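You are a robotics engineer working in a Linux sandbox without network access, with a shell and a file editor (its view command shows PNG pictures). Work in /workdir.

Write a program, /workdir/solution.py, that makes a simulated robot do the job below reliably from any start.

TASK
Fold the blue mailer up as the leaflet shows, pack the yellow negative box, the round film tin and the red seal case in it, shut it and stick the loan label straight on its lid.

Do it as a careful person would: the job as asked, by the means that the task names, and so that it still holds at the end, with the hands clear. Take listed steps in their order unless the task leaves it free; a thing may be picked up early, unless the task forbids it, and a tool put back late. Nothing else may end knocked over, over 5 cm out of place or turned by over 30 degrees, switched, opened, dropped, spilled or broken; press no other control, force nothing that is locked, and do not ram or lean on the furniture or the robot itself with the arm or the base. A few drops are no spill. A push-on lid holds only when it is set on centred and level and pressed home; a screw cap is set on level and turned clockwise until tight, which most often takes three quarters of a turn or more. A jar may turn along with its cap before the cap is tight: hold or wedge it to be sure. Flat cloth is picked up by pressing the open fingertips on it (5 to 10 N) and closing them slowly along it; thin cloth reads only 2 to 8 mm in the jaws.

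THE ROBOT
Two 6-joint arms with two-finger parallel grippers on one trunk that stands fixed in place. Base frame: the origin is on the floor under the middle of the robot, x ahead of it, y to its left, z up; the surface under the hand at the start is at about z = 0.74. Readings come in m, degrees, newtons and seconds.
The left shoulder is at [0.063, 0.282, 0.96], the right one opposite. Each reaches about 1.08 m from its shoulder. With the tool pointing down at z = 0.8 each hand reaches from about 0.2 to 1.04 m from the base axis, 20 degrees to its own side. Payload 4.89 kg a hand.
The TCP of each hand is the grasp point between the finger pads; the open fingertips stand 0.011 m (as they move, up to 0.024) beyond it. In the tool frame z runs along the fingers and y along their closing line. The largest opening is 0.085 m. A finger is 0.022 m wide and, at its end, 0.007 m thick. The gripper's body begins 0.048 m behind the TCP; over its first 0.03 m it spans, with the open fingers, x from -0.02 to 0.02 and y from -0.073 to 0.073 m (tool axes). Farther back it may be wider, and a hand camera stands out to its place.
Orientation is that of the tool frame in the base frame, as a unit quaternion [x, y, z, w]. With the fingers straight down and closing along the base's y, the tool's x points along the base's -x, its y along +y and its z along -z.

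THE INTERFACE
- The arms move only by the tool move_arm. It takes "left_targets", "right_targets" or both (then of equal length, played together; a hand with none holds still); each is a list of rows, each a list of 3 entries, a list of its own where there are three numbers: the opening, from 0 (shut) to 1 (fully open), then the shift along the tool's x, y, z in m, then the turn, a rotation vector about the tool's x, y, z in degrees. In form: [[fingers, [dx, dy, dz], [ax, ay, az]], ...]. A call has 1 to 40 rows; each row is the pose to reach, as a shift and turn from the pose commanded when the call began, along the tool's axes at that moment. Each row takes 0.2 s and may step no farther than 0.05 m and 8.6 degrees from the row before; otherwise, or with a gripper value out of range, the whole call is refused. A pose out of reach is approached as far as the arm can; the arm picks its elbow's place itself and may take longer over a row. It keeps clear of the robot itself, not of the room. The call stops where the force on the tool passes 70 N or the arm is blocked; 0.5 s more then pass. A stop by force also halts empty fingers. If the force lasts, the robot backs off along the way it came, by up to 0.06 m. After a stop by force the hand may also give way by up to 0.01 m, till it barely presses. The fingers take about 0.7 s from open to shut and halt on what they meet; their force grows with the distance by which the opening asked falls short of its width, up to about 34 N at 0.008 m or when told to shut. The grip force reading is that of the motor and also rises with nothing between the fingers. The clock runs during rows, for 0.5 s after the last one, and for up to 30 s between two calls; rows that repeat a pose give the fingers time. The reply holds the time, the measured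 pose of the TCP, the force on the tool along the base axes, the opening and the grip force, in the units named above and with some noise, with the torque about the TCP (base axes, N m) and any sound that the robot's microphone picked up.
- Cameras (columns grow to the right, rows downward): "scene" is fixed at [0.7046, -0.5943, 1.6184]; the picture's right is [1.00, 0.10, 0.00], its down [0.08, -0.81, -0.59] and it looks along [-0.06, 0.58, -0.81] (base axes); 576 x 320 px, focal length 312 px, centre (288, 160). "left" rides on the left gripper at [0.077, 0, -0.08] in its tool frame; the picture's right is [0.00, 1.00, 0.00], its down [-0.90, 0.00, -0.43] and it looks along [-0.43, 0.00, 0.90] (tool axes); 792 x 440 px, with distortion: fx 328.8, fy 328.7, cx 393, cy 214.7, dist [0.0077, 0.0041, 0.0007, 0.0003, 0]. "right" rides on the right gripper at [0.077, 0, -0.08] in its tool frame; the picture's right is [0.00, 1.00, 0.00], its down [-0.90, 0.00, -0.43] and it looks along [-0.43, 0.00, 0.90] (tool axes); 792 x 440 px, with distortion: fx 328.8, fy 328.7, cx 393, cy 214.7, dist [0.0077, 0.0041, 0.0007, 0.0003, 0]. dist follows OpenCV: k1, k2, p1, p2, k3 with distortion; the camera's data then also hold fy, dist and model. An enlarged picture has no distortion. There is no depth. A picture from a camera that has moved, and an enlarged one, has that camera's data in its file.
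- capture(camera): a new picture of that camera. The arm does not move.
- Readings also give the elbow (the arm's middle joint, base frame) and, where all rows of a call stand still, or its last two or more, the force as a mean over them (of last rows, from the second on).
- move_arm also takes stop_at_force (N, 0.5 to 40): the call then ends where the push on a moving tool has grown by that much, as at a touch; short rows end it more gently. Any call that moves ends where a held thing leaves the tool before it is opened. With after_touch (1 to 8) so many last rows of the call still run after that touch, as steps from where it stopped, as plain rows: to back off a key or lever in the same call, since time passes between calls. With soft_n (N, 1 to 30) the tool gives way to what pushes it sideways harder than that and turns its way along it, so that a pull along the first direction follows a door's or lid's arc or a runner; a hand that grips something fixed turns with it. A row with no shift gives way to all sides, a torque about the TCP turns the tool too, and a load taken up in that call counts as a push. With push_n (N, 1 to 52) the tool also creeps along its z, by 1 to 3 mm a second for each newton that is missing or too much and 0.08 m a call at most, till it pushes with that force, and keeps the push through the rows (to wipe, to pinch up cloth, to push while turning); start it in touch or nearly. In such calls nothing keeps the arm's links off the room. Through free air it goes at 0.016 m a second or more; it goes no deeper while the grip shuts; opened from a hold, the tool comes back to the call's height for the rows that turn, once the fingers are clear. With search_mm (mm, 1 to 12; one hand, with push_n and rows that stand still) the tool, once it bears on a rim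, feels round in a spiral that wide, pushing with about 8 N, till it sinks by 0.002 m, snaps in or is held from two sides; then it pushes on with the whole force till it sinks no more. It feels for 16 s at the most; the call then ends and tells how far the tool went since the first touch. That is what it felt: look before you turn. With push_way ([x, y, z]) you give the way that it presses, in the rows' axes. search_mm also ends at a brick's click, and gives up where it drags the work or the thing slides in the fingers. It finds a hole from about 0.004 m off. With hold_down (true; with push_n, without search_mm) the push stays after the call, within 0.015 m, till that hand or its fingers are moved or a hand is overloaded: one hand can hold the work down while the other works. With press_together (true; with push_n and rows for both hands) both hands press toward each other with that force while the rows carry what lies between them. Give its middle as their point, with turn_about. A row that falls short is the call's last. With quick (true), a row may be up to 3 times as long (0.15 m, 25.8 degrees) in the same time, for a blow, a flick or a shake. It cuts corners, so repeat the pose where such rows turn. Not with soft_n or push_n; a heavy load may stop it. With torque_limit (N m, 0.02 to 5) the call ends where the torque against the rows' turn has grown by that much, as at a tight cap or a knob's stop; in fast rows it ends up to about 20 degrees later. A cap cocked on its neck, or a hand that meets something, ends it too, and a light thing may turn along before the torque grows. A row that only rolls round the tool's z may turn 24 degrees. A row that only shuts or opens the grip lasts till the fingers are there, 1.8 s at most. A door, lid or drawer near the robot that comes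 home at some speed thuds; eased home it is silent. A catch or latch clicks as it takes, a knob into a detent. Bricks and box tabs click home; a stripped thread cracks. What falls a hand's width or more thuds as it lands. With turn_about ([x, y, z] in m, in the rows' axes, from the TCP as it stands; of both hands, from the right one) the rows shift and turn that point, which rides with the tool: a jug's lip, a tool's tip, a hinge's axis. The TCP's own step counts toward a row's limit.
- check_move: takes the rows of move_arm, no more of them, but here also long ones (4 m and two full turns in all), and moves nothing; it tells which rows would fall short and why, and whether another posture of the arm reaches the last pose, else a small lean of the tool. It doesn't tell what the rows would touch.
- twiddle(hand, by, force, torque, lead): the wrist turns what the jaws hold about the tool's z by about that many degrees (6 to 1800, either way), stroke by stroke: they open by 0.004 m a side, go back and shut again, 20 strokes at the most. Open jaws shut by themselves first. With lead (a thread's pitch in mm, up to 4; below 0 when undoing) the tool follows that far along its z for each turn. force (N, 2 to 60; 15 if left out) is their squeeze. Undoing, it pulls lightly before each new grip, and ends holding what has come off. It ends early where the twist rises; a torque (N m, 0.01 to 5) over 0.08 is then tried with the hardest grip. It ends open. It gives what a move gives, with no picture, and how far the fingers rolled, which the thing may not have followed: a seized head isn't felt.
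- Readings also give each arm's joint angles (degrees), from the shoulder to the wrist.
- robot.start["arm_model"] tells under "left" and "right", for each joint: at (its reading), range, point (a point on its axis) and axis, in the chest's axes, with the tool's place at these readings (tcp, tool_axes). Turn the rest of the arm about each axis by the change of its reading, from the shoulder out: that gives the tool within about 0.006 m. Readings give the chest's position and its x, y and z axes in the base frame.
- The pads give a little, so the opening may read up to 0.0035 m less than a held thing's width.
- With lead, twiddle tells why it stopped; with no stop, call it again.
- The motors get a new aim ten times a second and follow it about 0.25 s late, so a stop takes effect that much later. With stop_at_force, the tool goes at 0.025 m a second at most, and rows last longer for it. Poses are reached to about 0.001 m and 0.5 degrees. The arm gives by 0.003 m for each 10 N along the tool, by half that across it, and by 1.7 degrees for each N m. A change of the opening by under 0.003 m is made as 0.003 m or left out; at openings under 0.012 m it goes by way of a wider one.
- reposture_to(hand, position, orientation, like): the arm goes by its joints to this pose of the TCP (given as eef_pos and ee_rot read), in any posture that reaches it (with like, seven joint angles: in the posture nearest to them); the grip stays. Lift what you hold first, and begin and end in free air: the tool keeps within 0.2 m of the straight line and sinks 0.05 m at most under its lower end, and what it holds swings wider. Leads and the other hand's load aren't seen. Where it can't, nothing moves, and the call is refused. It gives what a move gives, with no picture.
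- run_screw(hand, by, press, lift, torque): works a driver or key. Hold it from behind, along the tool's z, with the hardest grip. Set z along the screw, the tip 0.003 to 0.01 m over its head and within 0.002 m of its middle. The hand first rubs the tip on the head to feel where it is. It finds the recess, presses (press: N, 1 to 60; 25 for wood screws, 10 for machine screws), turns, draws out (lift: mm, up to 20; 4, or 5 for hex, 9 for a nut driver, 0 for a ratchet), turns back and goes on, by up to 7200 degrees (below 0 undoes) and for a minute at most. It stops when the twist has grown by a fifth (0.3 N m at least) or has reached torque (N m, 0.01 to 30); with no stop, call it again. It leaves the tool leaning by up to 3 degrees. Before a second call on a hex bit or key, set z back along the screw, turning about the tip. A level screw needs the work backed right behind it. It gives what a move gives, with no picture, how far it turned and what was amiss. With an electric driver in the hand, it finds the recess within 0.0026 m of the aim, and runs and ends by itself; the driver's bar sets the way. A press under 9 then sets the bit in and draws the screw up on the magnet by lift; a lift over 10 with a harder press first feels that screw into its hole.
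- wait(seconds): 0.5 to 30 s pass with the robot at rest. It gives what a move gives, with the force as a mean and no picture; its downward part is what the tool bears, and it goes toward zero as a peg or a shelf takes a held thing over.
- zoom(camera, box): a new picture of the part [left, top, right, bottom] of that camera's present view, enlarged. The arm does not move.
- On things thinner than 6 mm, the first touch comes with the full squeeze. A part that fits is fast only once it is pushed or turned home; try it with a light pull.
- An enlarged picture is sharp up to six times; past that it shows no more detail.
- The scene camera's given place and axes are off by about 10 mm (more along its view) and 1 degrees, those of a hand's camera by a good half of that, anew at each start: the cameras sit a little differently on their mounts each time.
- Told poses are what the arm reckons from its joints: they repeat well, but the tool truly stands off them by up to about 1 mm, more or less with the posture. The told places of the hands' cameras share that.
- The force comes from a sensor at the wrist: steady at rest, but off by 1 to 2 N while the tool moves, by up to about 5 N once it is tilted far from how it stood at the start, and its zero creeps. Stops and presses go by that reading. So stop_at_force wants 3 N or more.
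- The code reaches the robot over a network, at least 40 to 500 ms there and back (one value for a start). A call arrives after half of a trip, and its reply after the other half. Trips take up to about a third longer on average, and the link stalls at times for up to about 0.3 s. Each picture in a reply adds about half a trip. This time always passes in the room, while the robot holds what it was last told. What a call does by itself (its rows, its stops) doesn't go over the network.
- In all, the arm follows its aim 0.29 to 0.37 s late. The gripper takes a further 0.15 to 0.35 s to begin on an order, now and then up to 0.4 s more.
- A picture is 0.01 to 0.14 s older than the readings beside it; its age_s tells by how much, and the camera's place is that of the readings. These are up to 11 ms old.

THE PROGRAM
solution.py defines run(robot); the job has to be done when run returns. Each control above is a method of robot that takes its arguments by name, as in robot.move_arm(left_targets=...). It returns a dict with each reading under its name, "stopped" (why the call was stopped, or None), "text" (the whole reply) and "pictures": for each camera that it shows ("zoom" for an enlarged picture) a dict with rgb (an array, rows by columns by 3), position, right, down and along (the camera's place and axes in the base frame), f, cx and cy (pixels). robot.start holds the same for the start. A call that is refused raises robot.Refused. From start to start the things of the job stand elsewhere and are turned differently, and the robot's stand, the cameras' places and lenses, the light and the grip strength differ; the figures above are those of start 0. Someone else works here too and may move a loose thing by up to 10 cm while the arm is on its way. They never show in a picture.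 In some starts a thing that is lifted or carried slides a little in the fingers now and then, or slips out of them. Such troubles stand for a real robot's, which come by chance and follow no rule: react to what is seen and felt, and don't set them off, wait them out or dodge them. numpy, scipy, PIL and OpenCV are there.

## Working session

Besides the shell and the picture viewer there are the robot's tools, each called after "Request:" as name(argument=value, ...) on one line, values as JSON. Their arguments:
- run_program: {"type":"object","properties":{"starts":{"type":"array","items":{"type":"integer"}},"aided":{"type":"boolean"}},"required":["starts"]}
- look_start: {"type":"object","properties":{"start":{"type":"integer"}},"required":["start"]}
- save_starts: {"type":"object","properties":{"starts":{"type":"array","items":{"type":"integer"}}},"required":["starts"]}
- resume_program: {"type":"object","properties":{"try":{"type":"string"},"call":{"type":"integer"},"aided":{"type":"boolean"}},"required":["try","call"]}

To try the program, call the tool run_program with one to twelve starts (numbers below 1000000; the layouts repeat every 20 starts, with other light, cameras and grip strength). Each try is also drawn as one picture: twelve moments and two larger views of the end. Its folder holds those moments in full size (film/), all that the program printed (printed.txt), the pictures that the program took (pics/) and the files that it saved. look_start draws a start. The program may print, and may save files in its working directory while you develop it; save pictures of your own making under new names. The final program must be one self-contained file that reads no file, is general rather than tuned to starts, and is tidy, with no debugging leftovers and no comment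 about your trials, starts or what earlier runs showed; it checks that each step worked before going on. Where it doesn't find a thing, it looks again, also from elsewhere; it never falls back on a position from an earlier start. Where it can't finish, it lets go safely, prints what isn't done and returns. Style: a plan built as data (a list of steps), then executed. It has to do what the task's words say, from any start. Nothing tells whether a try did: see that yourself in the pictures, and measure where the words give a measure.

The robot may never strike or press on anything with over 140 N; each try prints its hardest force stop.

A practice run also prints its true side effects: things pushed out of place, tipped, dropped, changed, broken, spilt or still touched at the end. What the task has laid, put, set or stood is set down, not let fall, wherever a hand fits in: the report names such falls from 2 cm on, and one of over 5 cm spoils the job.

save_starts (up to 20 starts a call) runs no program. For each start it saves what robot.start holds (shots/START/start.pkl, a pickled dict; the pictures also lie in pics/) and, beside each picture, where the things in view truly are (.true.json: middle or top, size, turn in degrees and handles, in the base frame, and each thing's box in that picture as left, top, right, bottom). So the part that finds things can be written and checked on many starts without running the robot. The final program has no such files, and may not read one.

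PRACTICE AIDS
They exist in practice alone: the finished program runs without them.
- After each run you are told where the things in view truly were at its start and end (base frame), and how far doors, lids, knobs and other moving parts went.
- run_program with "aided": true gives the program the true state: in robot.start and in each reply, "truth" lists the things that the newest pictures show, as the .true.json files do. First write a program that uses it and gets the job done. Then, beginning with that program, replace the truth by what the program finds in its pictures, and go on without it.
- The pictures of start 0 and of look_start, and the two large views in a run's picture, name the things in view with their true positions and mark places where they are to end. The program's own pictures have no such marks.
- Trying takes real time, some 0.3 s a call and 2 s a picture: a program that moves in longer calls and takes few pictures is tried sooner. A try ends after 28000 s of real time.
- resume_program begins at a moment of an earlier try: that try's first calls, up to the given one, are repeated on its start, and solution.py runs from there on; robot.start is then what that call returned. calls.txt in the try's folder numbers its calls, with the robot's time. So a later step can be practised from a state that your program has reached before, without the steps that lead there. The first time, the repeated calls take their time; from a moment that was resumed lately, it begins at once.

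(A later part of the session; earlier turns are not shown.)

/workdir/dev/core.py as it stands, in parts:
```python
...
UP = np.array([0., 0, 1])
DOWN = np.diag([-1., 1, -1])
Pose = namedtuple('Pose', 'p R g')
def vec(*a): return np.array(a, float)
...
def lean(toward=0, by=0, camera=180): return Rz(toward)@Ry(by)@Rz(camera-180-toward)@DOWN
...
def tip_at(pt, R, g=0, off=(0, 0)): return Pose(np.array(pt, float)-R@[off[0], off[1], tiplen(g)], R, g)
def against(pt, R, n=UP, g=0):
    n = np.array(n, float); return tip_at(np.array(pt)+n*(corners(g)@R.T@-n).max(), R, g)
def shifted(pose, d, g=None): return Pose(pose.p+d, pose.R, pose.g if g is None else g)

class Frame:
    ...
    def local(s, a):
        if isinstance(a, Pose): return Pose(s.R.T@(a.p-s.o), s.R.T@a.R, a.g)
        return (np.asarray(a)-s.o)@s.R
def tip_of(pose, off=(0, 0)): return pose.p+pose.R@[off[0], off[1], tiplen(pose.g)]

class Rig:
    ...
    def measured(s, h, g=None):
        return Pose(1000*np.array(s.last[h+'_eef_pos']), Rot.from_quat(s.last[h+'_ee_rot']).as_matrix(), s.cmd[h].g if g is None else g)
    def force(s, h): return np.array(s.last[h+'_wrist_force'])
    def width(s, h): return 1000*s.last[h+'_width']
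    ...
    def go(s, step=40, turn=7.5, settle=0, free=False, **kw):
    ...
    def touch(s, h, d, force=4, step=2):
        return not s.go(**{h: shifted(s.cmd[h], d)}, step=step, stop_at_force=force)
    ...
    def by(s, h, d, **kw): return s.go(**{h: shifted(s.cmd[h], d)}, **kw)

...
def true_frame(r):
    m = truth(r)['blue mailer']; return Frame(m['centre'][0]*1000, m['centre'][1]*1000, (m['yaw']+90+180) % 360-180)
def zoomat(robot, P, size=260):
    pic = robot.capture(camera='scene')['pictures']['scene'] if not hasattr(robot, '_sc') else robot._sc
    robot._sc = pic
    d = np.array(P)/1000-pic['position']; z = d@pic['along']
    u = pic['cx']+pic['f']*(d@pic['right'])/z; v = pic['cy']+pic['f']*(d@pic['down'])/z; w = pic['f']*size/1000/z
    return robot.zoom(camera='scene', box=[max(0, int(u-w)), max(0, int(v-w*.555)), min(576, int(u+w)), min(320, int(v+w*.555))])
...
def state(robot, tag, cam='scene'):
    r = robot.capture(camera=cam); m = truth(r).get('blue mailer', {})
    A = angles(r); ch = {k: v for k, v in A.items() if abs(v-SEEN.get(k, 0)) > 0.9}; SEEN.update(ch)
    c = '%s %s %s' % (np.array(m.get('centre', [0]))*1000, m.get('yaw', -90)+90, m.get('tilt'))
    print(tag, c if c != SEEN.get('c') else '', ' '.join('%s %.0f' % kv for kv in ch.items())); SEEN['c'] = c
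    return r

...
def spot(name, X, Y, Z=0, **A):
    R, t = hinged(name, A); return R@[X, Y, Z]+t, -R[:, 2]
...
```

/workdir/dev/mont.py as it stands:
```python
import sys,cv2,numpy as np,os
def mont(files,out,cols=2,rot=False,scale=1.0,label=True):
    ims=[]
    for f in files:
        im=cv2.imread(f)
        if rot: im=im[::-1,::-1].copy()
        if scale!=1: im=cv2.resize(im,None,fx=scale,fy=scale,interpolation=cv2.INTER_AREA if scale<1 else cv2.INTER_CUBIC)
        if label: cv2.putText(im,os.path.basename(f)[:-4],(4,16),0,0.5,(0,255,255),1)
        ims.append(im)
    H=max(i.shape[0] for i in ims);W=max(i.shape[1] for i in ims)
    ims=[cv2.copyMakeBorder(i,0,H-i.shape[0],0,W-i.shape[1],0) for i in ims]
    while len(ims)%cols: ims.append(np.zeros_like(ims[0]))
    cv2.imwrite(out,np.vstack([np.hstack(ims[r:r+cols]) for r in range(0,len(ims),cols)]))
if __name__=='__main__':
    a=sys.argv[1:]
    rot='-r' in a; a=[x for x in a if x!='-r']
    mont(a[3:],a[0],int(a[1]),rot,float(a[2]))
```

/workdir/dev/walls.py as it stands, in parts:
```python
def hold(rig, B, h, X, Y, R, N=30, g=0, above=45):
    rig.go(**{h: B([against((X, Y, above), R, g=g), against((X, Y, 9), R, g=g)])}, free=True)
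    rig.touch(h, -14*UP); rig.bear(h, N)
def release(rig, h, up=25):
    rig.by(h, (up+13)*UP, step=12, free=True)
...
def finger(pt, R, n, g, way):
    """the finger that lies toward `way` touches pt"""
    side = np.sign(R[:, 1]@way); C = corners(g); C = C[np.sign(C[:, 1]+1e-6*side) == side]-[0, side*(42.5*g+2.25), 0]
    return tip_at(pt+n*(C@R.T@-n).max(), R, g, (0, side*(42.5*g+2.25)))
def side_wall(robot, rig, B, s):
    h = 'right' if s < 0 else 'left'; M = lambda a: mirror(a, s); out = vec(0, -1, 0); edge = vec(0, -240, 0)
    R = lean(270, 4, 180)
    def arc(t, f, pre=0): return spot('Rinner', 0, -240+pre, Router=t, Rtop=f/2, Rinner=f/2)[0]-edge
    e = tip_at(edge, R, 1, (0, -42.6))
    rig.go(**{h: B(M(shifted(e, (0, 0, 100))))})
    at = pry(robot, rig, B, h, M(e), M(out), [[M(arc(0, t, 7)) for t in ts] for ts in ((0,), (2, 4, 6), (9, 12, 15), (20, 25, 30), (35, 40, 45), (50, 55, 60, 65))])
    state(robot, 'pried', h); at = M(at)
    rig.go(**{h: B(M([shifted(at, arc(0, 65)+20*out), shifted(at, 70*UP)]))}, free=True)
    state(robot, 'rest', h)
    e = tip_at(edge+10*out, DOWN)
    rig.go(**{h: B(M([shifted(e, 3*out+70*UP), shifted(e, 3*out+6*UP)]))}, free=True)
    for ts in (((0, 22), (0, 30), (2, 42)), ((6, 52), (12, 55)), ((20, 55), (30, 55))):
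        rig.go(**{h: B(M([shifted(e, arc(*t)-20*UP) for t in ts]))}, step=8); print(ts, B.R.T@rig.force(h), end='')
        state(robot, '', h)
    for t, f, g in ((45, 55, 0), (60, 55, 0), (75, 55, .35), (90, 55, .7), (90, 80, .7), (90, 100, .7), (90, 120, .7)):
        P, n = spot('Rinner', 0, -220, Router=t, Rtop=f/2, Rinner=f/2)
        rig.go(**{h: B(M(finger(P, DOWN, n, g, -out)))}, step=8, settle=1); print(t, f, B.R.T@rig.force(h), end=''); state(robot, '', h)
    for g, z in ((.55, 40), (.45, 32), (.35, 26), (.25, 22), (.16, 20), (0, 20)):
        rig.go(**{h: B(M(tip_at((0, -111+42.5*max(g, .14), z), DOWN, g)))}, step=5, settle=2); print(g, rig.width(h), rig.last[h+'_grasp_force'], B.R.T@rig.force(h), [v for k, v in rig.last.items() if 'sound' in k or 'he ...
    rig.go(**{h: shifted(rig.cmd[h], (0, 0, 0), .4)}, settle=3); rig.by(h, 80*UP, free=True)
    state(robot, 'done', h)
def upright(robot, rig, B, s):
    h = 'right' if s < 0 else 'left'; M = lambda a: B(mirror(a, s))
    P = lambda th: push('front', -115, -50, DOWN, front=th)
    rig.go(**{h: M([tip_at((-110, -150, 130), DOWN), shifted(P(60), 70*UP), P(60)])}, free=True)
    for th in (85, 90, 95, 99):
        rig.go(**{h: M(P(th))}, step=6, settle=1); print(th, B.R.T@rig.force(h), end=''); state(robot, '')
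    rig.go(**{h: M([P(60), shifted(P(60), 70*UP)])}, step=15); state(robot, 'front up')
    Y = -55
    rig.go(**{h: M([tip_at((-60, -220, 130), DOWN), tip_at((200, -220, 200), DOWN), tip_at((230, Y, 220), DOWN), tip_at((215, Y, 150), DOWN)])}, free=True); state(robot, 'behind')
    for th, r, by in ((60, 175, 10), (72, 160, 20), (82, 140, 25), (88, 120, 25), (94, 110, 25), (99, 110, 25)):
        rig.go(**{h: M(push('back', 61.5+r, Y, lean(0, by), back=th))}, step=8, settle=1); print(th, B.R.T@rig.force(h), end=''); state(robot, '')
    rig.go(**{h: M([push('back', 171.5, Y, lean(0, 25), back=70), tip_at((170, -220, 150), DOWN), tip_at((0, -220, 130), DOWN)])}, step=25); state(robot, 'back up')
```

Request:
resume_program(try="016_start6", call=222, aided=true)

```text
start 6: the program ran to its end; ended at 347 s after 79 calls; force stops 0; side effects: none; picture: runs/018_start6/film.png
truly, at the start (base frame, m): blue mailer middle [0.654, -0.052, 0.741], turned -94.0 degrees; yellow negative box middle [0.72, 0.295, 0.753], turned -90.0 degrees; blue mailer inside top [0.658, -0.052, 0.743], turned -94.0 degrees; round film tin middle [0.639, 0.295, 0.753], turned -90.0 degrees; red seal case middle [0.558, 0.295, 0.753], turned -90.0 degrees; loan label middle [0.679, -0.428, 0.815], turned -93.0 degrees; blue mailer right outer wall middle [0.645, -0.191, 0.741], turned to 0.0 degrees (shut 90.0, open 0.0); blue mailer right wall top middle [0.642, -0.226, 0.741], turned to 0.0 degrees (shut 90.0, open 0.0); blue mailer right back ear middle [0.737, -0.19, 0.741], turned to 0.0 degrees (shut 90.0, open 0.0); blue mailer right inner wall middle [0.64, -0.26, 0.741], turned to 0.0 degrees (shut 90.0, open 0.0); blue mailer right front ear middle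 [0.554, -0.178, 0.741], turned to -0.0 degrees (shut 90.0, open 0.0); pine loan tray middle [0.64, 0.295, 0.745], turned -90.0 degrees; blue mailer back wall middle [0.747, -0.058, 0.741], turned to 0.0 degrees (shut 90.0, open 0.0); blue mailer front wall middle [0.561, -0.046, 0.741], turned to 0.0 degrees (shut 90.0, open 0.0); blue mailer right lid wing middle [0.831, -0.184, 0.741], turned to 0.0 degrees (shut 90.0, open 0.0); blue mailer lid middle [0.838, -0.064, 0.741], turned to 0.0 degrees (shut 90.0, open 0.0)
truly, at the end (base frame, m): blue mailer middle [0.604, -0.052, 0.741], turned -92.0 degrees; yellow negative box middle [0.72, 0.295, 0.753], turned -90.0 degrees; blue mailer inside top [0.608, -0.052, 0.743], turned -92.0 degrees; round film tin middle [0.639, 0.295, 0.753], turned -90.0 degrees; red seal case middle [0.558, 0.295, 0.753], turned -90.0 degrees; loan label middle [0.679, -0.428, 0.815], turned -93.0 degrees; blue mailer left inner wall middle [0.609, 0.069, 0.811], turned to 75.8 degrees (shut 90.0, open 0.0); blue mailer left lid wing middle [0.68, 0.065, 0.865], turned to -0.5 degrees (shut 90.0, open 0.0); blue mailer left wall top middle [0.61, 0.096, 0.794], turned to 26.5 degrees (shut 90.0, open 0.0); blue mailer left front ear middle [0.572, 0.055, 0.774], turned to 88.6 degrees (shut 90.0, open 0.0); blue mailer left back ear middle [0.646, 0.054, 0.774], turned to 84.6 degrees (shut 90.0, open 0.0); blue mailer right lid wing middle [0.67, -0.175, 0.865], turned to 0.0 degrees (shut 90.0, open 0.0); blue mailer left outer wall middle [0.609, 0.076, 0.766], turned to 51.6 degrees (shut 90.0, open 0.0); blue mailer lid middle [0.675, -0.055, 0.864], turned to 2.3 degrees (shut 90.0, open 0.0); blue mailer right front ear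 middle [0.563, -0.156, 0.774], turned to 88.0 degrees (shut 90.0, open 0.0); blue mailer right back ear middle [0.636, -0.16, 0.774], turned to 87.2 degrees (shut 90.0, open 0.0)
truly, parts that move: blue mailer right outer wall turns from 90 (shut) to 0 (open) degrees: 0 at the start, 0 to 0 on the way, 0 at the end; blue mailer right wall top turns from 90 (shut) to 0 (open) degrees: 0 at the start, 0 to 0 on the way, -0 at the end; blue mailer right back ear turns from 90 (shut) to 0 (open) degrees: 0 at the start, 0 to 87.3 on the way, 87.2 at the end; blue mailer right inner wall turns from 90 (shut) to 0 (open) degrees: 0 at the start, 0 to 0 on the way, -0 at the end; blue mailer right front ear turns from 90 (shut) to 0 (open) degrees: -0 at the start, -0 to 88.1 on the way, 88 at the end; blue mailer back wall turns from 90 (shut) to 0 (open) degrees: 0 at the start, 0 to 92.2 on the way, 84.5 at the end; blue mailer front wall turns from 90 (shut) to 0 (open) degrees: 0 at the start, 0 to 92.2 on the way, 85.9 at the end; blue mailer right lid wing turns from 90 (shut) to 0 (open) degrees: 0 at the start, 0 to 0 on the way, 0 at the end
ears [603. -51. 741.] -2.0 0 back 69 front 79 Lbear 84 Lfear 89 Rbear 87 Rfear 88
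85 [-0.8  0.2 -0.1]  front 84
90 [-1.1 -0.4 -0.2]  front 90
95 [-4.3  0.2  0.3] [604. -51. 741.] -3.0 0 front 92
99 [-7.1  2.1  1.9] [606. -51. 741.] -4.0 0 
front up  front 86 lid -14
behind  flap 25
60 [0.1 0.3 0.7]  back 72 flap 26
72 [0.2 0.3 1.2]  back 82
82 [-0.   0.8  1.4]  back 92
88 [1.7 0.3 2.4]  lid -5
94 [2.  0.8 3. ]  lid 7
99 [8.  2.8 1.9] [604. -51. 741.] -3.0 0 lid 13
back up  back 85 lid 3
pry True True z -0.2 edge err [-1.  -1.3 -0.3] F [-1.   3.  -0.4]
    [ 0.7 16.9  0.3]    [-0.6 14.1  0.6]    [-1.  13.5  2.1]    [-0.2  9.1  2.2]    [-0.5  7.3  3.8]    [-1.2  4.9  4.1]
pried [604. -53. 741.] -3.0 0 Linner 52 Ltop 12
rest  Linner 22 Ltop -1
((0, 22), (0, 30), (2, 42)) [-0.6  2.3  0.7]  Linner 38 Ltop 6
((6, 52), (12, 55)) [-1.   1.6  0.2]  Linner 48 Louter 10 Ltop 11
((20, 55), (30, 55)) [ 0.2  1.9 -0.1]  Linner 50 Louter 26 Ltop 12
45 55 [-0.7  1.4  0.6]  Louter 42
60 55 [0.2 1.3 0.6]  Linner 48 Louter 58 Ltop 11
75 55 [0.6 0.7 0.7]  Louter 74
90 55 [-0.6  0.4  1.5]  back 84 Lbear 90 Lfear 90 Linner 46 Louter 90 Ltop 9
90 80 [0.2 1.3 1.6]  Linner 65 Ltop 14
90 100 [0.3 0.7 2.2]  Linner 85
90 120 [ 0.6 -0.1  2. ]  Linner 105 Ltop 13
0.55 47.199999999999996 0.1 [-0.7  0.2  1.6] []  Linner 116 Louter 89 Ltop 10
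0.45 38.4 0.2 [ 0.6 -0.7  1.6] []  Linner 129
0.35 30.0 1.2 [-0.2 -1.9  3.5] []  Linner 137 Louter 90 Ltop 14
0.25 22.0 3.4 [ 2.5 -6.  -0.4] []  Linner 131 Ltop 31
0.16 14.0 1.5 [ 0.5 -4.  -0.7] [] [604. -52. 741.] -2.0 0 back 84 Linner 124 Ltop 48
0 9.2 23.4 [-1.  -1.7  0.3] []  Linner 122 Ltop 57
done  Lbear 85 Lfear 89 Linner 76 Ltop 26
```

```bash
cd /workdir; tail -8 runs/018_start6/calls.txt | cut -c1-200
cat dev/core.py dev/walls.py - > solution.py <<'E'
def run(robot):
    rig = Rig(robot); h = 'left'
    rig.cmd['right'] = shifted(rig.cmd['right'], -13*UP); rig.cmd[h] = rig.cmd[h]._replace(g=0)
    B = true_frame(state(robot, 'pinch', 'left'))
    Y = B.local(rig.cmd[h]).p[1]; print(Y)
    def say(t):
        print(t, round(rig.width(h), 1), rig.last[h+'_grasp_force'], B.R.T@rig.force(h), [l for l in rig.last['text'].split('\n') if 'click' in l or 'sound' in l], end=''); state(robot, '', h)
    rig.by(h, -8*UP, step=2, settle=1); say('drag')
    rig.go(**{h: shifted(rig.cmd[h], 0*UP, .15)}, settle=4); say('ease')
    R = lean(180, 30, 180)
    def palm(z): return Pose(vec(-12, Y, z)-R@[20, 0, -48], R, .15)
    rig.go(**{h: B(palm(78))}, step=8, settle=1); say('leant'); zoomat(robot, B.o+[0, 100, 50], 150)
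    for z in (72, 68, 64, 61, 58, 55, 52, 49):
        rig.go(**{h: B(palm(z))}, step=2, settle=1); say(z)
        if rig.force(h)[2] > 42: break
    zoomat(robot, B.o+[0, 100, 50], 150)
    rig.go(**{h: B(palm(72))}, step=5, settle=1); say('up')
    rig.go(**{h: shifted(rig.cmd[h], (0, 0, 0), .4)}, settle=3); rig.by(h, 80*UP, free=True); say('done')
E
```

```text
294 338.6 s move_arm
295 338.6 s capture
296 340.4 s move_arm
297 340.4 s capture
298 342.5 s move_arm
299 343.8 s move_arm
300 343.9 s capture
301 346.8 s move_arm
```

Request:
resume_program(try="018_start6", call=296, aided=true)

```text
start 6: the program ran to its end; ended at 364 s after 31 calls; force stops 0; side effects: loan box is still touched; picture: runs/019_start6/film.png
truly, at the start (base frame, m): blue mailer middle [0.654, -0.052, 0.741], turned -94.0 degrees; yellow negative box middle [0.72, 0.295, 0.753], turned -90.0 degrees; blue mailer inside top [0.658, -0.052, 0.743], turned -94.0 degrees; round film tin middle [0.639, 0.295, 0.753], turned -90.0 degrees; red seal case middle [0.558, 0.295, 0.753], turned -90.0 degrees; loan label middle [0.679, -0.428, 0.815], turned -93.0 degrees; blue mailer right outer wall middle [0.645, -0.191, 0.741], turned to 0.0 degrees (shut 90.0, open 0.0); blue mailer right wall top middle [0.642, -0.226, 0.741], turned to 0.0 degrees (shut 90.0, open 0.0); blue mailer right back ear middle [0.737, -0.19, 0.741], turned to 0.0 degrees (shut 90.0, open 0.0); blue mailer right inner wall middle [0.64, -0.26, 0.741], turned to 0.0 degrees (shut 90.0, open 0.0); blue mailer right front ear middle [0.554, -0.178, 0.741], turned to -0.0 degrees (shut 90.0, open 0.0); pine loan tray middle [0.64, 0.295, 0.745], turned -90.0 degrees; blue mailer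 back wall middle [0.747, -0.058, 0.741], turned to 0.0 degrees (shut 90.0, open 0.0); blue mailer front wall middle [0.561, -0.046, 0.741], turned to 0.0 degrees (shut 90.0, open 0.0); blue mailer right lid wing middle [0.831, -0.184, 0.741], turned to 0.0 degrees (shut 90.0, open 0.0); blue mailer lid middle [0.838, -0.064, 0.741], turned to 0.0 degrees (shut 90.0, open 0.0)
truly, at the end (base frame, m): blue mailer middle [0.605, -0.051, 0.741], turned -93.0 degrees; yellow negative box middle [0.72, 0.295, 0.753], turned -90.0 degrees; blue mailer inside top [0.609, -0.052, 0.743], turned -93.0 degrees; loan label middle [0.679, -0.428, 0.815], turned -93.0 degrees; blue mailer left lid wing middle [0.682, 0.065, 0.865], turned to -0.5 degrees (shut 90.0, open 0.0); blue mailer right front ear middle [0.564, -0.155, 0.774], turned to 88.0 degrees (shut 90.0, open 0.0); blue mailer left inner wall middle [0.611, 0.066, 0.807], turned to 75.9 degrees (shut 90.0, open 0.0); blue mailer right back ear middle [0.637, -0.159, 0.774], turned to 87.2 degrees (shut 90.0, open 0.0); blue mailer right outer wall middle [0.599, -0.191, 0.742], turned to 0.0 degrees (shut 90.0, open 0.0); blue mailer left wall top middle [0.613, 0.096, 0.795], turned to 36.0 degrees (shut 90.0, open 0.0); blue mailer front wall middle [0.542, -0.048, 0.773], turned to 85.9 degrees (shut 90.0, open 0.0); blue mailer left back ear middle [0.648, 0.054, 0.774], turned to 84.6 degrees (shut 90.0, open 0.0); blue mailer back wall middle [0.67, -0.055, 0.773], turned to 84.5 degrees (shut 90.0, open 0.0); blue mailer left outer wall middle [0.612, 0.076, 0.766], turned to 51.9 degrees (shut 90.0, open 0.0); blue mailer left front ear middle [0.574, 0.056, 0.774], turned to 88.6 degrees (shut 90.0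, open 0.0); blue mailer right wall top middle [0.597, -0.226, 0.742], turned to -0.0 degrees (shut 90.0, open 0.0)
truly, parts that move: blue mailer right outer wall turns from 90 (shut) to 0 (open) degrees: 0 at the start, 0 to 0 on the way, 0 at the end; blue mailer right wall top turns from 90 (shut) to 0 (open) degrees: 0 at the start, 0 to 0 on the way, -0 at the end; blue mailer right back ear turns from 90 (shut) to 0 (open) degrees: 0 at the start, 0 to 87.3 on the way, 87.2 at the end; blue mailer right inner wall turns from 90 (shut) to 0 (open) degrees: 0 at the start, 0 to 0 on the way, -0 at the end; blue mailer right front ear turns from 90 (shut) to 0 (open) degrees: -0 at the start, -0 to 88.1 on the way, 88 at the end; blue mailer back wall turns from 90 (shut) to 0 (open) degrees: 0 at the start, 0 to 92.2 on the way, 84.5 at the end; blue mailer front wall turns from 90 (shut) to 0 (open) degrees: 0 at the start, 0 to 92.2 on the way, 85.9 at the end; blue mailer right lid wing turns from 90 (shut) to 0 (open) degrees: 0 at the start, 0 to 0 on the way, 0 at the end
pinch [604. -52. 741.] -2.0 0 back 85 front 86 Lbear 90 Lfear 90 Linner 122 Louter 90 Ltop 57 Rbear 87 Rfear 88
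105.34753247455878
drag 9.2 22.5 [-7.8  0.4 17.2] []  Linner 120 Ltop 59
ease 13.6 1.3 [ 0.4 -2.2  1.2] []  Linner 122 Ltop 54
leant 14.0 2.0 [-2.6 -4.9 -2.5] [] [605. -52. 741.] -3.0 0 Linner 123 Ltop 52
72 14.0 1.2 [-0.2 -3.6 -0.1] []  Linner 122 Ltop 55
68 14.0 1.7 [-0.1 -3.5  0.3] []  
64 13.6 1.0 [ 0.8 -2.6 -0.5] []  Ltop 56
61 13.6 0.7 [-1.5  0.1  2.9] []  Linner 121
58 13.6 0.9 [-0.1 -3.2  7.4] []  lid 2
55 13.2 0.3 [-0.3 -2.1 11.4] []  Linner 109
52 13.2 0.2 [-3.4 -1.2 16.8] []  
49 13.2 0.1 [-4.4 -0.3 23.6] []  
up 13.6 1.1 [ 0.3 -2.1 -2.9] [] [605. -51. 741.] -3.0 0 Linner 117 Ltop 60
done 34.4 0.1 [ 0.3 -0.5 -2.3] []  Lbear 85 Lfear 89 Linner 76 Louter 52 Ltop 36
```

```bash
cd /workdir; P=runs/019_start6/pics; ls $P | grep png | tr '\n' ' '; python3 dev/mont.py view/a.png 2 0.9 $(ls $P/*zoom.png | tail -2) $(ls $P/*left.png | tail -6 | sed -n '1p;4p')
```

```text
339_left.png 341_left.png 343_left.png 345_left.png 346_scene.png 347_zoom.png 349_left.png 351_left.png 353_left.png 355_left.png 357_left.png 359_left.png 361_left.png 363_left.png 364_zoom.png 366_left.png 369_left.png 
```

View /workdir/view/a.png

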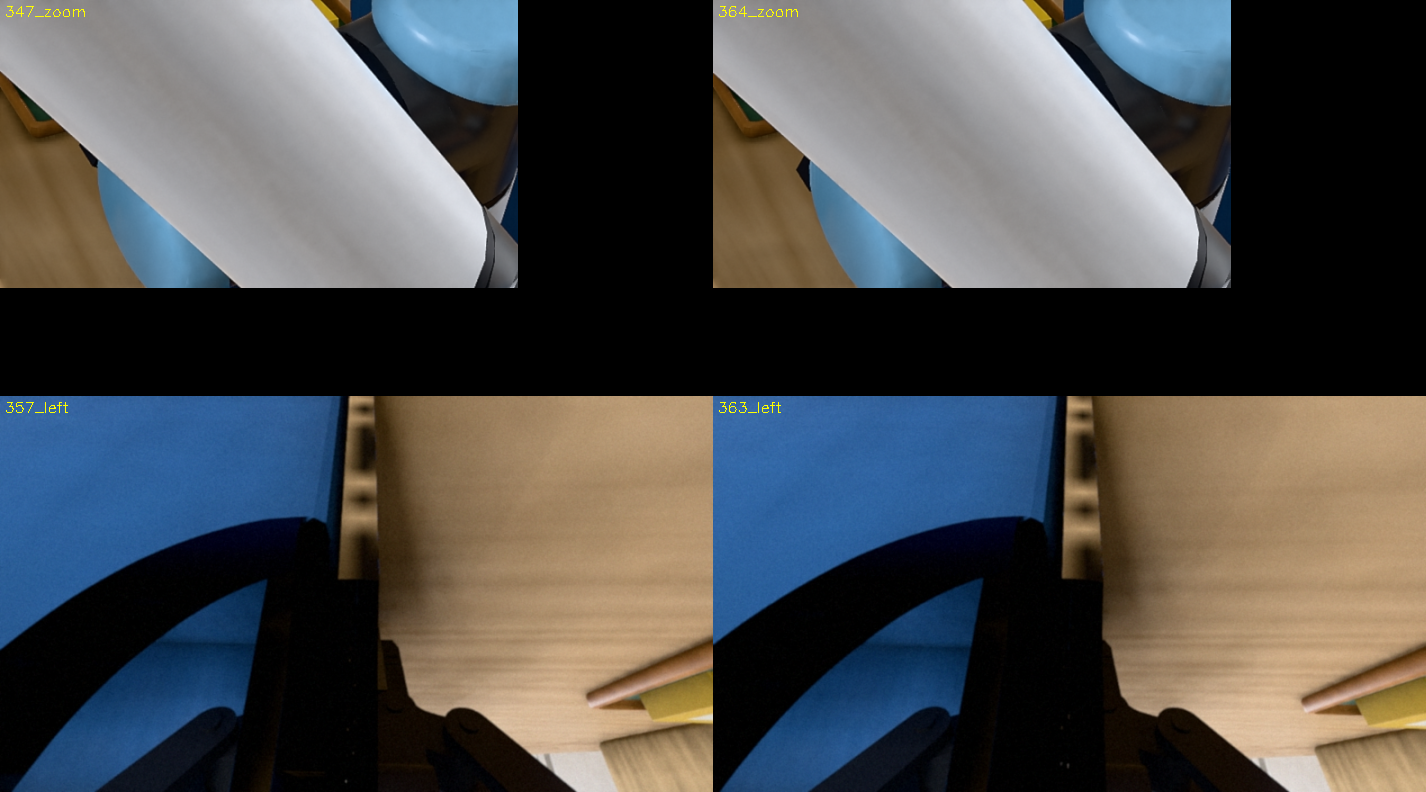

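```bash
cd /workdir; cat dev/core.py dev/walls.py - > solution.py <<'E'
def run(robot):
    rig = Rig(robot); h = 'left'
    rig.cmd['right'] = shifted(rig.cmd['right'], -13*UP); rig.cmd[h] = rig.cmd[h]._replace(g=0)
    B = true_frame(state(robot, 'pinch', 'left'))
    release(rig, 'right', 90)
    rig.go(right=B(Pose(vec(-20, -90, 110), lean(270, 30, 260), 1.)))
    Y = B.local(rig.cmd[h]).p[1]; print(Y)
    def say(t):
        print(t, round(rig.width(h), 1), rig.last[h+'_grasp_force'], B.R.T@rig.force(h), [l for l in rig.last['text'].split('\n') if 'click' in l or 'sound' in l], end=''); state(robot, '', 'right')
    rig.go(**{h: shifted(rig.cmd[h], 0*UP, .15)}, settle=4); say('ease')
    R = lean(180, 27, 180)
    def palm(z, g=.15): return Pose(vec(-14, Y, z)-R@[20, 0, -55], R, g)
    rig.go(**{h: B(palm(80))}, step=8, settle=1); say('leant')
    for z in (70, 66, 62, 58, 55, 52, 49, 46, 43, 40):
        rig.go(**{h: B(palm(z))}, step=2, settle=1); say(z); print('   tip z', B.local(tip_of(rig.measured(h)))[2].round(1))
        if rig.force(h)[2] > 42: break
    rig.go(**{h: B(palm(z, 0))}, settle=4); say('shut')
    rig.go(**{h: B(palm(z, .15))}, settle=4); say('ease')
    rig.go(**{h: B(palm(76))}, step=5, settle=1); say('up')
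    rig.go(**{h: shifted(rig.cmd[h], (0, 0, 0), .4)}, settle=3); rig.by(h, 80*UP, free=True); say('done')
E
```

```text
(no output)
```

Request:
resume_program(try="018_start6", call=296, aided=true)

```text
start 6: the program ran to its end; ended at 372 s after 32 calls; force stops 0; side effects: loan box right front ear is still touched; loan box left side is still touched; loan box left inner is still touched; picture: runs/020_start6/film.png
truly, at the start (base frame, m): blue mailer middle [0.654, -0.052, 0.741], turned -94.0 degrees; yellow negative box middle [0.72, 0.295, 0.753], turned -90.0 degrees; blue mailer inside top [0.658, -0.052, 0.743], turned -94.0 degrees; round film tin middle [0.639, 0.295, 0.753], turned -90.0 degrees; red seal case middle [0.558, 0.295, 0.753], turned -90.0 degrees; loan label middle [0.679, -0.428, 0.815], turned -93.0 degrees; blue mailer right outer wall middle [0.645, -0.191, 0.741], turned to 0.0 degrees (shut 90.0, open 0.0); blue mailer right wall top middle [0.642, -0.226, 0.741], turned to 0.0 degrees (shut 90.0, open 0.0); blue mailer right back ear middle [0.737, -0.19, 0.741], turned to 0.0 degrees (shut 90.0, open 0.0); blue mailer right inner wall middle [0.64, -0.26, 0.741], turned to 0.0 degrees (shut 90.0, open 0.0); blue mailer right front ear middle [0.554, -0.178, 0.741], turned to -0.0 degrees (shut 90.0, open 0.0); pine loan tray middle [0.64, 0.295, 0.745], turned -90.0 degrees; blue mailer back wall middle [0.747, -0.058, 0.741], turned to 0.0 degrees (shut 90.0, open 0.0); blue mailer front wall middle [0.561, -0.046, 0.741], turned to 0.0 degrees (shut 90.0, open 0.0); blue mailer right lid wing middle [0.831, -0.184, 0.741], turned to 0.0 degrees (shut 90.0, open 0.0); blue mailer lid middle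 [0.838, -0.064, 0.741], turned to 0.0 degrees (shut 90.0, open 0.0)
truly, at the end (base frame, m): blue mailer middle [0.634, -0.034, 0.788], turned -93.0 degrees; yellow negative box middle [0.72, 0.295, 0.753], turned -90.0 degrees; blue mailer inside top [0.638, -0.035, 0.788], turned -93.0 degrees; red seal case middle [0.558, 0.295, 0.753], turned -90.0 degrees; loan label middle [0.679, -0.428, 0.815], turned -93.0 degrees; blue mailer left inner wall middle [0.653, 0.045, 0.843], turned to 98.5 degrees (shut 90.0, open 0.0); blue mailer left front ear middle [0.616, 0.063, 0.849], turned to 89.2 degrees (shut 90.0, open 0.0); blue mailer left wall top middle [0.662, 0.061, 0.868], turned to 48.1 degrees (shut 90.0, open 0.0); blue mailer left outer wall middle [0.65, 0.068, 0.837], turned to 87.2 degrees (shut 90.0, open 0.0); blue mailer right front ear middle [0.606, -0.145, 0.812], turned to 88.6 degrees (shut 90.0, open 0.0); blue mailer left back ear middle [0.685, 0.064, 0.824], turned to 89.1 degrees (shut 90.0, open 0.0); blue mailer front wall middle [0.585, -0.041, 0.84], turned to 85.8 degrees (shut 90.0, open 0.0); blue mailer right outer wall middle [0.628, -0.173, 0.767], turned to 4.8 degrees (shut 90.0, open 0.0); blue mailer right back ear middle [0.675, -0.144, 0.787], turned to 86.9 degrees (shut 90.0, open 0.0); blue mailer right wall top middle [0.628, -0.207, 0.763], turned to 2.1 degrees (shut 90.0, open 0.0); blue mailer left lid wing middle [0.752, 0.063, 0.897], turned to -0.5 degrees (shut 90.0, open 0.0)
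truly, parts that move: blue mailer right outer wall turns from 90 (shut) to 0 (open) degrees: 0 at the start, 0 to 4.8 on the way, 4.8 at the end; blue mailer right wall top turns from 90 (shut) to 0 (open) degrees: 0 at the start, 0 to 2.1 on the way, 2.1 at the end; blue mailer right back ear turns from 90 (shut) to 0 (open) degrees: 0 at the start, 0 to 87.2 on the way, 86.9 at the end; blue mailer right inner wall turns from 90 (shut) to 0 (open) degrees: 0 at the start, 0 to 0 on the way, 0 at the end; blue mailer right front ear turns from 90 (shut) to 0 (open) degrees: -0 at the start, -0 to 88.8 on the way, 88.6 at the end; blue mailer back wall turns from 90 (shut) to 0 (open) degrees: 0 at the start, 0 to 84.6 on the way, 84.4 at the end; blue mailer front wall turns from 90 (shut) to 0 (open) degrees: 0 at the start, 0 to 86.1 on the way, 85.8 at the end; blue mailer right lid wing turns from 90 (shut) to 0 (open) degrees: 0 at the start, 0 to 0 on the way, 0 at the end
pinch [604. -52. 741.] -2.0 0 back 85 front 86 Lfear 90 Linner 122 Louter 90 Ltop 57 Rbear 87 Rfear 88
105.34753247455878
ease 10.4 2.8 [-0.5 -0.3  1.3] [] [606. -49. 742.] -2.0 0 Lbear 90 Linner 120 Ltop 51
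leant 12.4 2.9 [-0.4  0.4 -0.3] [] [640. -51. 741.] -3.0 0 Linner 122 Ltop 54
70 12.4 3.1 [0.2 0.5 2.1] []  Ltop 55
   tip z 11.1
66 12.0 3.0 [-0.6  0.6  6.9] [] [640. -51. 742.] -3.0 0 Linner 121 Ltop 56
   tip z 9.2
62 12.0 2.5 [-1.5  1.5 13. ] []  Linner 112 Ltop 65
   tip z 8.0
58 12.4 2.4 [-2.4  2.1 19.7] []  Linner 108 Ltop 70
   tip z 7.5
55 12.4 2.9 [-3.2  2.9 26.2] []  
   tip z 7.3
52 12.4 2.6 [-3.9  3.7 32.5] []  
   tip z 7.2
49 12.4 3.5 [-4.5  4.5 38.9] []  
   tip z 7.0
46 12.4 3.2 [-5.2  5.3 45.2] []  
   tip z 6.9
shut 12.4 19.9 [-5.5  5.5 45.4] []  
ease 12.8 0.5 [ 0.4 -0.9 -0.1] [] [641. -53. 741.] -3.0 0 Linner 112 Ltop 66
up 13.2 1.2 [ 0.5 -0.6 -2.7] [] [641. -51. 746.] -3.0 1 Ltop 64
done 34.4 0.9 [ 0.6 -0.3 -2.4] [] [634. -35. 789.] -3.0 23 Linner 99 Louter 87 Ltop 48 Router 5 Rtop 2
```

```bash
cd /workdir; P=runs/020_start6/pics; ls $P | grep png | tr '\n' ' '; python3 dev/mont.py view/a.png 2 1 $(ls $P/*right.png | sed -n '1p;3p;7p;11p')
```

```text
339_left.png 343_right.png 345_right.png 347_right.png 349_right.png 351_right.png 353_right.png 356_right.png 358_right.png 360_right.png 362_right.png 364_right.png 366_right.png 368_right.png 371_right.png 
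```

View /workdir/view/a.png

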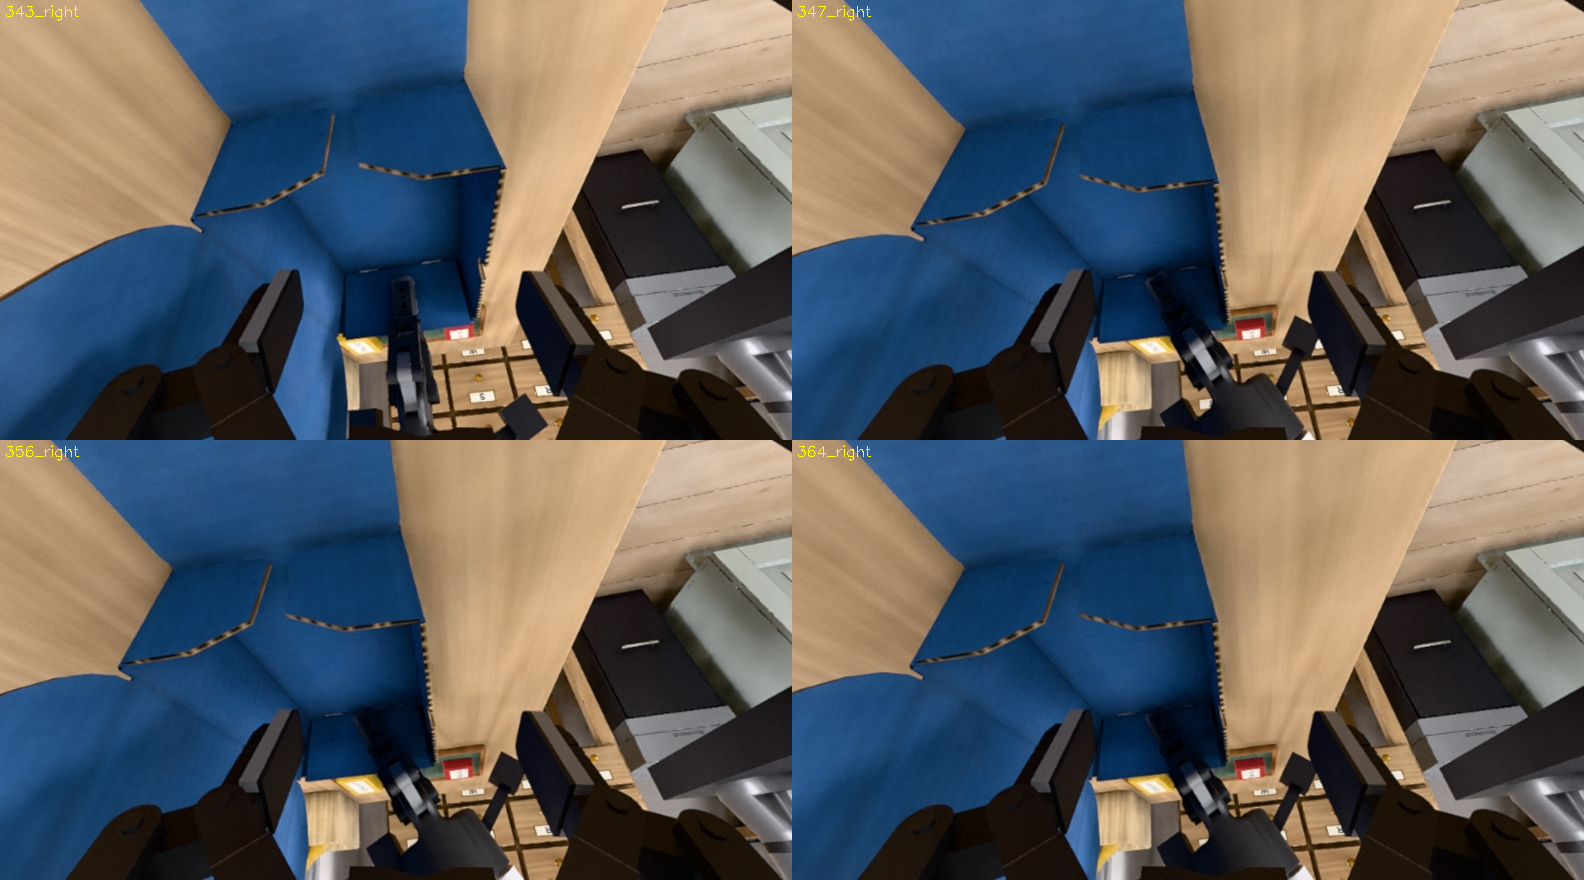

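```bash
cd /workdir; grep -n "" runs/018_start6/calls.txt | sed -n '278,292p' | tr '\n' ';'; cat dev/core.py dev/walls.py - > solution.py <<'E'
def run(robot):
    rig = Rig(robot); h = 'left'
    rig.cmd['right'] = shifted(rig.cmd['right'], -13*UP)
    B = true_frame(state(robot, 'roll', 'left'))
    release(rig, 'right', 90)
    rig.go(right=B(Pose(vec(-20, -70, 100), lean(270, 35, 260), 1.)))
    def say(t):
        print(t, round(rig.width(h), 1), rig.last[h+'_grasp_force'], B.R.T@rig.force(h), 'tip', B.local(tip_of(rig.measured(h))), [l for l in rig.last['text'].split('\n') if 'click' in l or 'sound' in l], end=''); state(robot, '', 'right')
    R = lean(180, 35, 180)
    for g, z, X in ((.55, 44, 15), (.45, 36, 30), (.35, 30, 38), (.25, 26, 40), (.16, 24, 40), (.115, 22, 40)):
        rig.go(**{h: B(tip_at((X, 111-42.5*max(g, .14), z), R, g))}, step=5, settle=2); say(g)
    for z in (18, 15, 12, 9, 6, 3, 0, -3, -6):
        rig.go(**{h: B(tip_at((40, 105, z), R, g))}, step=2, settle=1); say(z)
        if rig.force(h)[2] > 42: break
    rig.go(**{h: B(tip_at((40, 105, 22), R, g))}, step=5, settle=1); say('up')
    rig.go(**{h: shifted(rig.cmd[h], (0, 0, 0), .25)}, settle=3); say('open')
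E
```

```text
278:278 325.6 s move_arm;279:279 325.7 s capture;280:280 327.2 s move_arm;281:281 327.3 s capture;282:282 328.6 s move_arm;283:283 328.7 s capture;284:284 330.0 s move_arm;285:285 330.1 s capture;286:286 331.8 s move_arm;287:287 331.9 s capture;288:288 333.4 s move_arm;289:289 333.4 s capture;290:290 335.0 s move_arm;291:291 335.0 s capture;292:292 336.6 s move_arm;
```

Request:
resume_program(try="018_start6", call=284, aided=true)

```text
start 6: the program ran to its end; ended at 364 s after 37 calls; force stops 0; side effects: none; picture: runs/021_start6/film.png
truly, at the start (base frame, m): blue mailer middle [0.654, -0.052, 0.741], turned -94.0 degrees; yellow negative box middle [0.72, 0.295, 0.753], turned -90.0 degrees; blue mailer inside top [0.658, -0.052, 0.743], turned -94.0 degrees; round film tin middle [0.639, 0.295, 0.753], turned -90.0 degrees; red seal case middle [0.558, 0.295, 0.753], turned -90.0 degrees; loan label middle [0.679, -0.428, 0.815], turned -93.0 degrees; blue mailer right outer wall middle [0.645, -0.191, 0.741], turned to 0.0 degrees (shut 90.0, open 0.0); blue mailer right wall top middle [0.642, -0.226, 0.741], turned to 0.0 degrees (shut 90.0, open 0.0); blue mailer right back ear middle [0.737, -0.19, 0.741], turned to 0.0 degrees (shut 90.0, open 0.0); blue mailer right inner wall middle [0.64, -0.26, 0.741], turned to 0.0 degrees (shut 90.0, open 0.0); blue mailer right front ear middle [0.554, -0.178, 0.741], turned to -0.0 degrees (shut 90.0, open 0.0); pine loan tray middle [0.64, 0.295, 0.745], turned -90.0 degrees; blue mailer back wall middle [0.747, -0.058, 0.741], turned to 0.0 degrees (shut 90.0, open 0.0); blue mailer front wall middle [0.561, -0.046, 0.741], turned to 0.0 degrees (shut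 90.0, open 0.0); blue mailer right lid wing middle [0.831, -0.184, 0.741], turned to 0.0 degrees (shut 90.0, open 0.0); blue mailer lid middle [0.838, -0.064, 0.741], turned to 0.0 degrees (shut 90.0, open 0.0)
truly, at the end (base frame, m): blue mailer middle [0.629, -0.054, 0.741], turned -93.0 degrees; yellow negative box middle [0.72, 0.295, 0.753], turned -90.0 degrees; blue mailer inside top [0.633, -0.054, 0.743], turned -93.0 degrees; round film tin middle [0.639, 0.295, 0.753], turned -90.0 degrees; red seal case middle [0.558, 0.295, 0.753], turned -90.0 degrees; loan label middle [0.679, -0.428, 0.815], turned -93.0 degrees; blue mailer left inner wall middle [0.634, 0.048, 0.773], turned to 88.2 degrees (shut 90.0, open 0.0); blue mailer left outer wall middle [0.635, 0.055, 0.773], turned to 89.5 degrees (shut 90.0, open 0.0); blue mailer left wall top middle [0.634, 0.051, 0.804], turned to 91.2 degrees (shut 90.0, open 0.0); blue mailer left back ear middle [0.67, 0.05, 0.773], turned to 89.5 degrees (shut 90.0, open 0.0); blue mailer left front ear middle [0.599, 0.053, 0.773], turned to 89.5 degrees (shut 90.0, open 0.0); blue mailer right front ear middle [0.589, -0.158, 0.773], turned to 87.9 degrees (shut 90.0, open 0.0); blue mailer front wall middle [0.567, -0.051, 0.773], turned to 87.9 degrees (shut 90.0, open 0.0); blue mailer left lid wing middle [0.7, 0.063, 0.865], turned to -0.5 degrees (shut 90.0, open 0.0); blue mailer right back ear middle [0.659, -0.162, 0.773], turned to 87.1 degrees (shut 90.0, open 0.0); blue mailer back wall middle [0.692, -0.057, 0.773], turned to 87.9 degrees (shut 90.0, open 0.0)
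truly, parts that move: blue mailer right outer wall turns from 90 (shut) to 0 (open) degrees: 0 at the start, 0 to 0 on the way, -0 at the end; blue mailer right wall top turns from 90 (shut) to 0 (open) degrees: 0 at the start, 0 to 0 on the way, -0 at the end; blue mailer right back ear turns from 90 (shut) to 0 (open) degrees: 0 at the start, 0 to 87.3 on the way, 87.1 at the end; blue mailer right inner wall turns from 90 (shut) to 0 (open) degrees: 0 at the start, 0 to 0 on the way, -0 at the end; blue mailer right front ear turns from 90 (shut) to 0 (open) degrees: -0 at the start, -0 to 88.1 on the way, 87.9 at the end; blue mailer back wall turns from 90 (shut) to 0 (open) degrees: 0 at the start, 0 to 92.2 on the way, 87.9 at the end; blue mailer front wall turns from 90 (shut) to 0 (open) degrees: 0 at the start, 0 to 92.2 on the way, 87.9 at the end; blue mailer right lid wing turns from 90 (shut) to 0 (open) degrees: 0 at the start, 0 to 0 on the way, 0 at the end
roll [604. -53. 741.] -3.0 0 back 84 front 86 Lbear 90 Lfear 90 Linner 105 Louter 90 Ltop 13 lid 2 Rbear 87 Rfear 88
   sync right [-1.2  1.1  0.4]
0.55 47.6 0.9 [ 0.1  0.  -1. ] tip [15.  87.7 43.2] [] [609. -53. 741.] -3.0 0 Linner 120 Louter 88 Ltop 8
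0.45 37.6 0.2 [ 0.7 -1.1 -0.4] tip [30.7 92.2 35. ] [] [618. -53. 741.] -5.0 0 Linner 133 Louter 90
0.35 30.4 3.2 [ 0.4 -0.2 -1.7] tip [38.4 96.6 28.4] [] [626. -52. 741.] -4.0 0 Ltop 19
0.25 21.6 2.9 [-1.3 -1.5  1.3] tip [ 39.7 100.4  26.2] [] [628. -53. 741.] -4.0 0 Linner 128 Ltop 35
0.16 14.8 3.5 [ 0.3 -0.4 -0.3] tip [ 40.4 104.8  23.8] [] [628. -52. 741.] -4.0 0 Linner 124 Ltop 48
0.115 10.4 6.1 [0.2 0.8 1. ] tip [ 40.3 105.5  22.1] [] [629. -53. 741.] -3.0 0 Linner 121 Ltop 57
18 9.2 3.9 [0.3 0.8 3.5] tip [ 40.5 105.9  19.4] []  Linner 120 Ltop 60
15 9.2 4.1 [ 0.  -0.2  3.4] tip [ 40.3 105.7  16.2] [] [629. -54. 741.] -3.0 0 
12 9.2 4.5 [-0.3  0.5  8.4] tip [ 40.3 105.5  15.4] []  Linner 119 Ltop 61
9 9.2 4.8 [-0.7  1.2 13.1] tip [ 40.2 105.7  14.8] []  Linner 116 Ltop 64
6 9.2 4.8 [-0.4  0.6 18.4] tip [ 40.1 105.4  13.1] [] [629. -54. 742.] -3.0 0 Linner 106 Ltop 75
3 9.6 5.0 [-0.2  1.1 21.8] tip [ 39.9 105.7  12.5] ['heard: click, click']  front 87 Linner 100 Ltop 80
0 9.6 5.3 [-3.2  2.6 28.6] tip [ 39.9 105.5  11.6] []  back 88 Linner 94 Ltop 86
-3 9.6 4.4 [-3.6  3.2 33.5] tip [ 39.9 105.4  11.1] []  Linner 92 Ltop 89
-6 9.6 5.1 [-3.9  3.9 40.1] tip [ 39.7 105.4  10.7] []  Linner 88 Ltop 92
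up 9.6 4.5 [ 0.5 -0.6 -2.6] tip [ 39.7 105.5  20.9] [] [629. -54. 751.] -3.0 1 
open 21.2 0.1 [ 0.6 -0.5 -2.4] tip [ 39.9 105.4  20.7] [] [629. -54. 741.] -3.0 0 Ltop 91
```

```bash
cd /workdir
python3 - <<'E'
s=open('dev/walls.py').read()
i=s.index("    for t, f, g in ((45, 55, 0)"); j=s.index("def upright")
s=s[:i]+'''    def at(t, f, g, X, by):
        P, n = spot('Rinner', X, -220, Router=t, Rtop=f*.3, Rinner=f*.7); return finger(P, lean(180, by, 180), n, g, -out)
    R = lean(180, 35, 180); low = lambda g, z: tip_at((40, -111+42.5*max(g, .14), z), R, g)
    rig.go(**{h: B(M([at(*a) for a in ((45, 55, 0, 10, 8), (60, 55, 0, 20, 16), (75, 55, .35, 30, 26), (90, 55, .7, 40, 35), (90, 80, .7, 40, 35), (90, 100, .7, 40, 35), (90, 120, .7, 40, 35))]))}, step=8, settle=1)
    print(B.R.T@rig.force(h), end=''); state(robot, 'rolled', h)
    for g, z in ((.55, 44), (.45, 36), (.35, 30), (.25, 26), (.16, 24), (.115, 20)):
        rig.go(**{h: B(M(low(g, z)))}, step=5, settle=2); print(g, round(rig.width(h), 1), rig.last[h+'_grasp_force'], B.R.T@rig.force(h))
    rig.touch(h, -25*UP, force=30); print('press', B.local(tip_of(rig.measured(h))), rig.force(h), [l for l in rig.last['text'].split('\\n') if 'heard' in l])
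    rig.go(**{h: B(M(low(.115, 13)))}); rig.go(**{h: B(M(low(.115, 13)._replace(g=.3)))}, settle=3); rig.by(h, 100*UP, free=True)
    state(robot, 'done', h)
'''+s[j:]
open('dev/walls.py','w').write(s)
E
cat dev/core.py dev/walls.py - > solution.py <<'E'
def run(robot):
    rig = Rig(robot)
    B = true_frame(state(robot, 'left done', 'right'))
    rig.by('left', 110*UP); rig.go(right=B(tip_at((-20, -200, 140), DOWN, 1.)))
    R = lean(90, 20, 90)
    rig.go(left=B(against((-8, 55, 130), R)))
    hold(rig, B, 'left', -8, 55, R, above=80)
    side_wall(robot, rig, B, -1)
    release(rig, 'left', 110)
    rig.go(left=B(tip_at((-60, 260, 160), DOWN, 1.)), right=B(tip_at((-60, -260, 160), DOWN, 1.)))
    B = true_frame(state(robot, 'end')); zoomat(robot, B.o+[0, 0, 80], 230)
E
```

```text
(no output)
```

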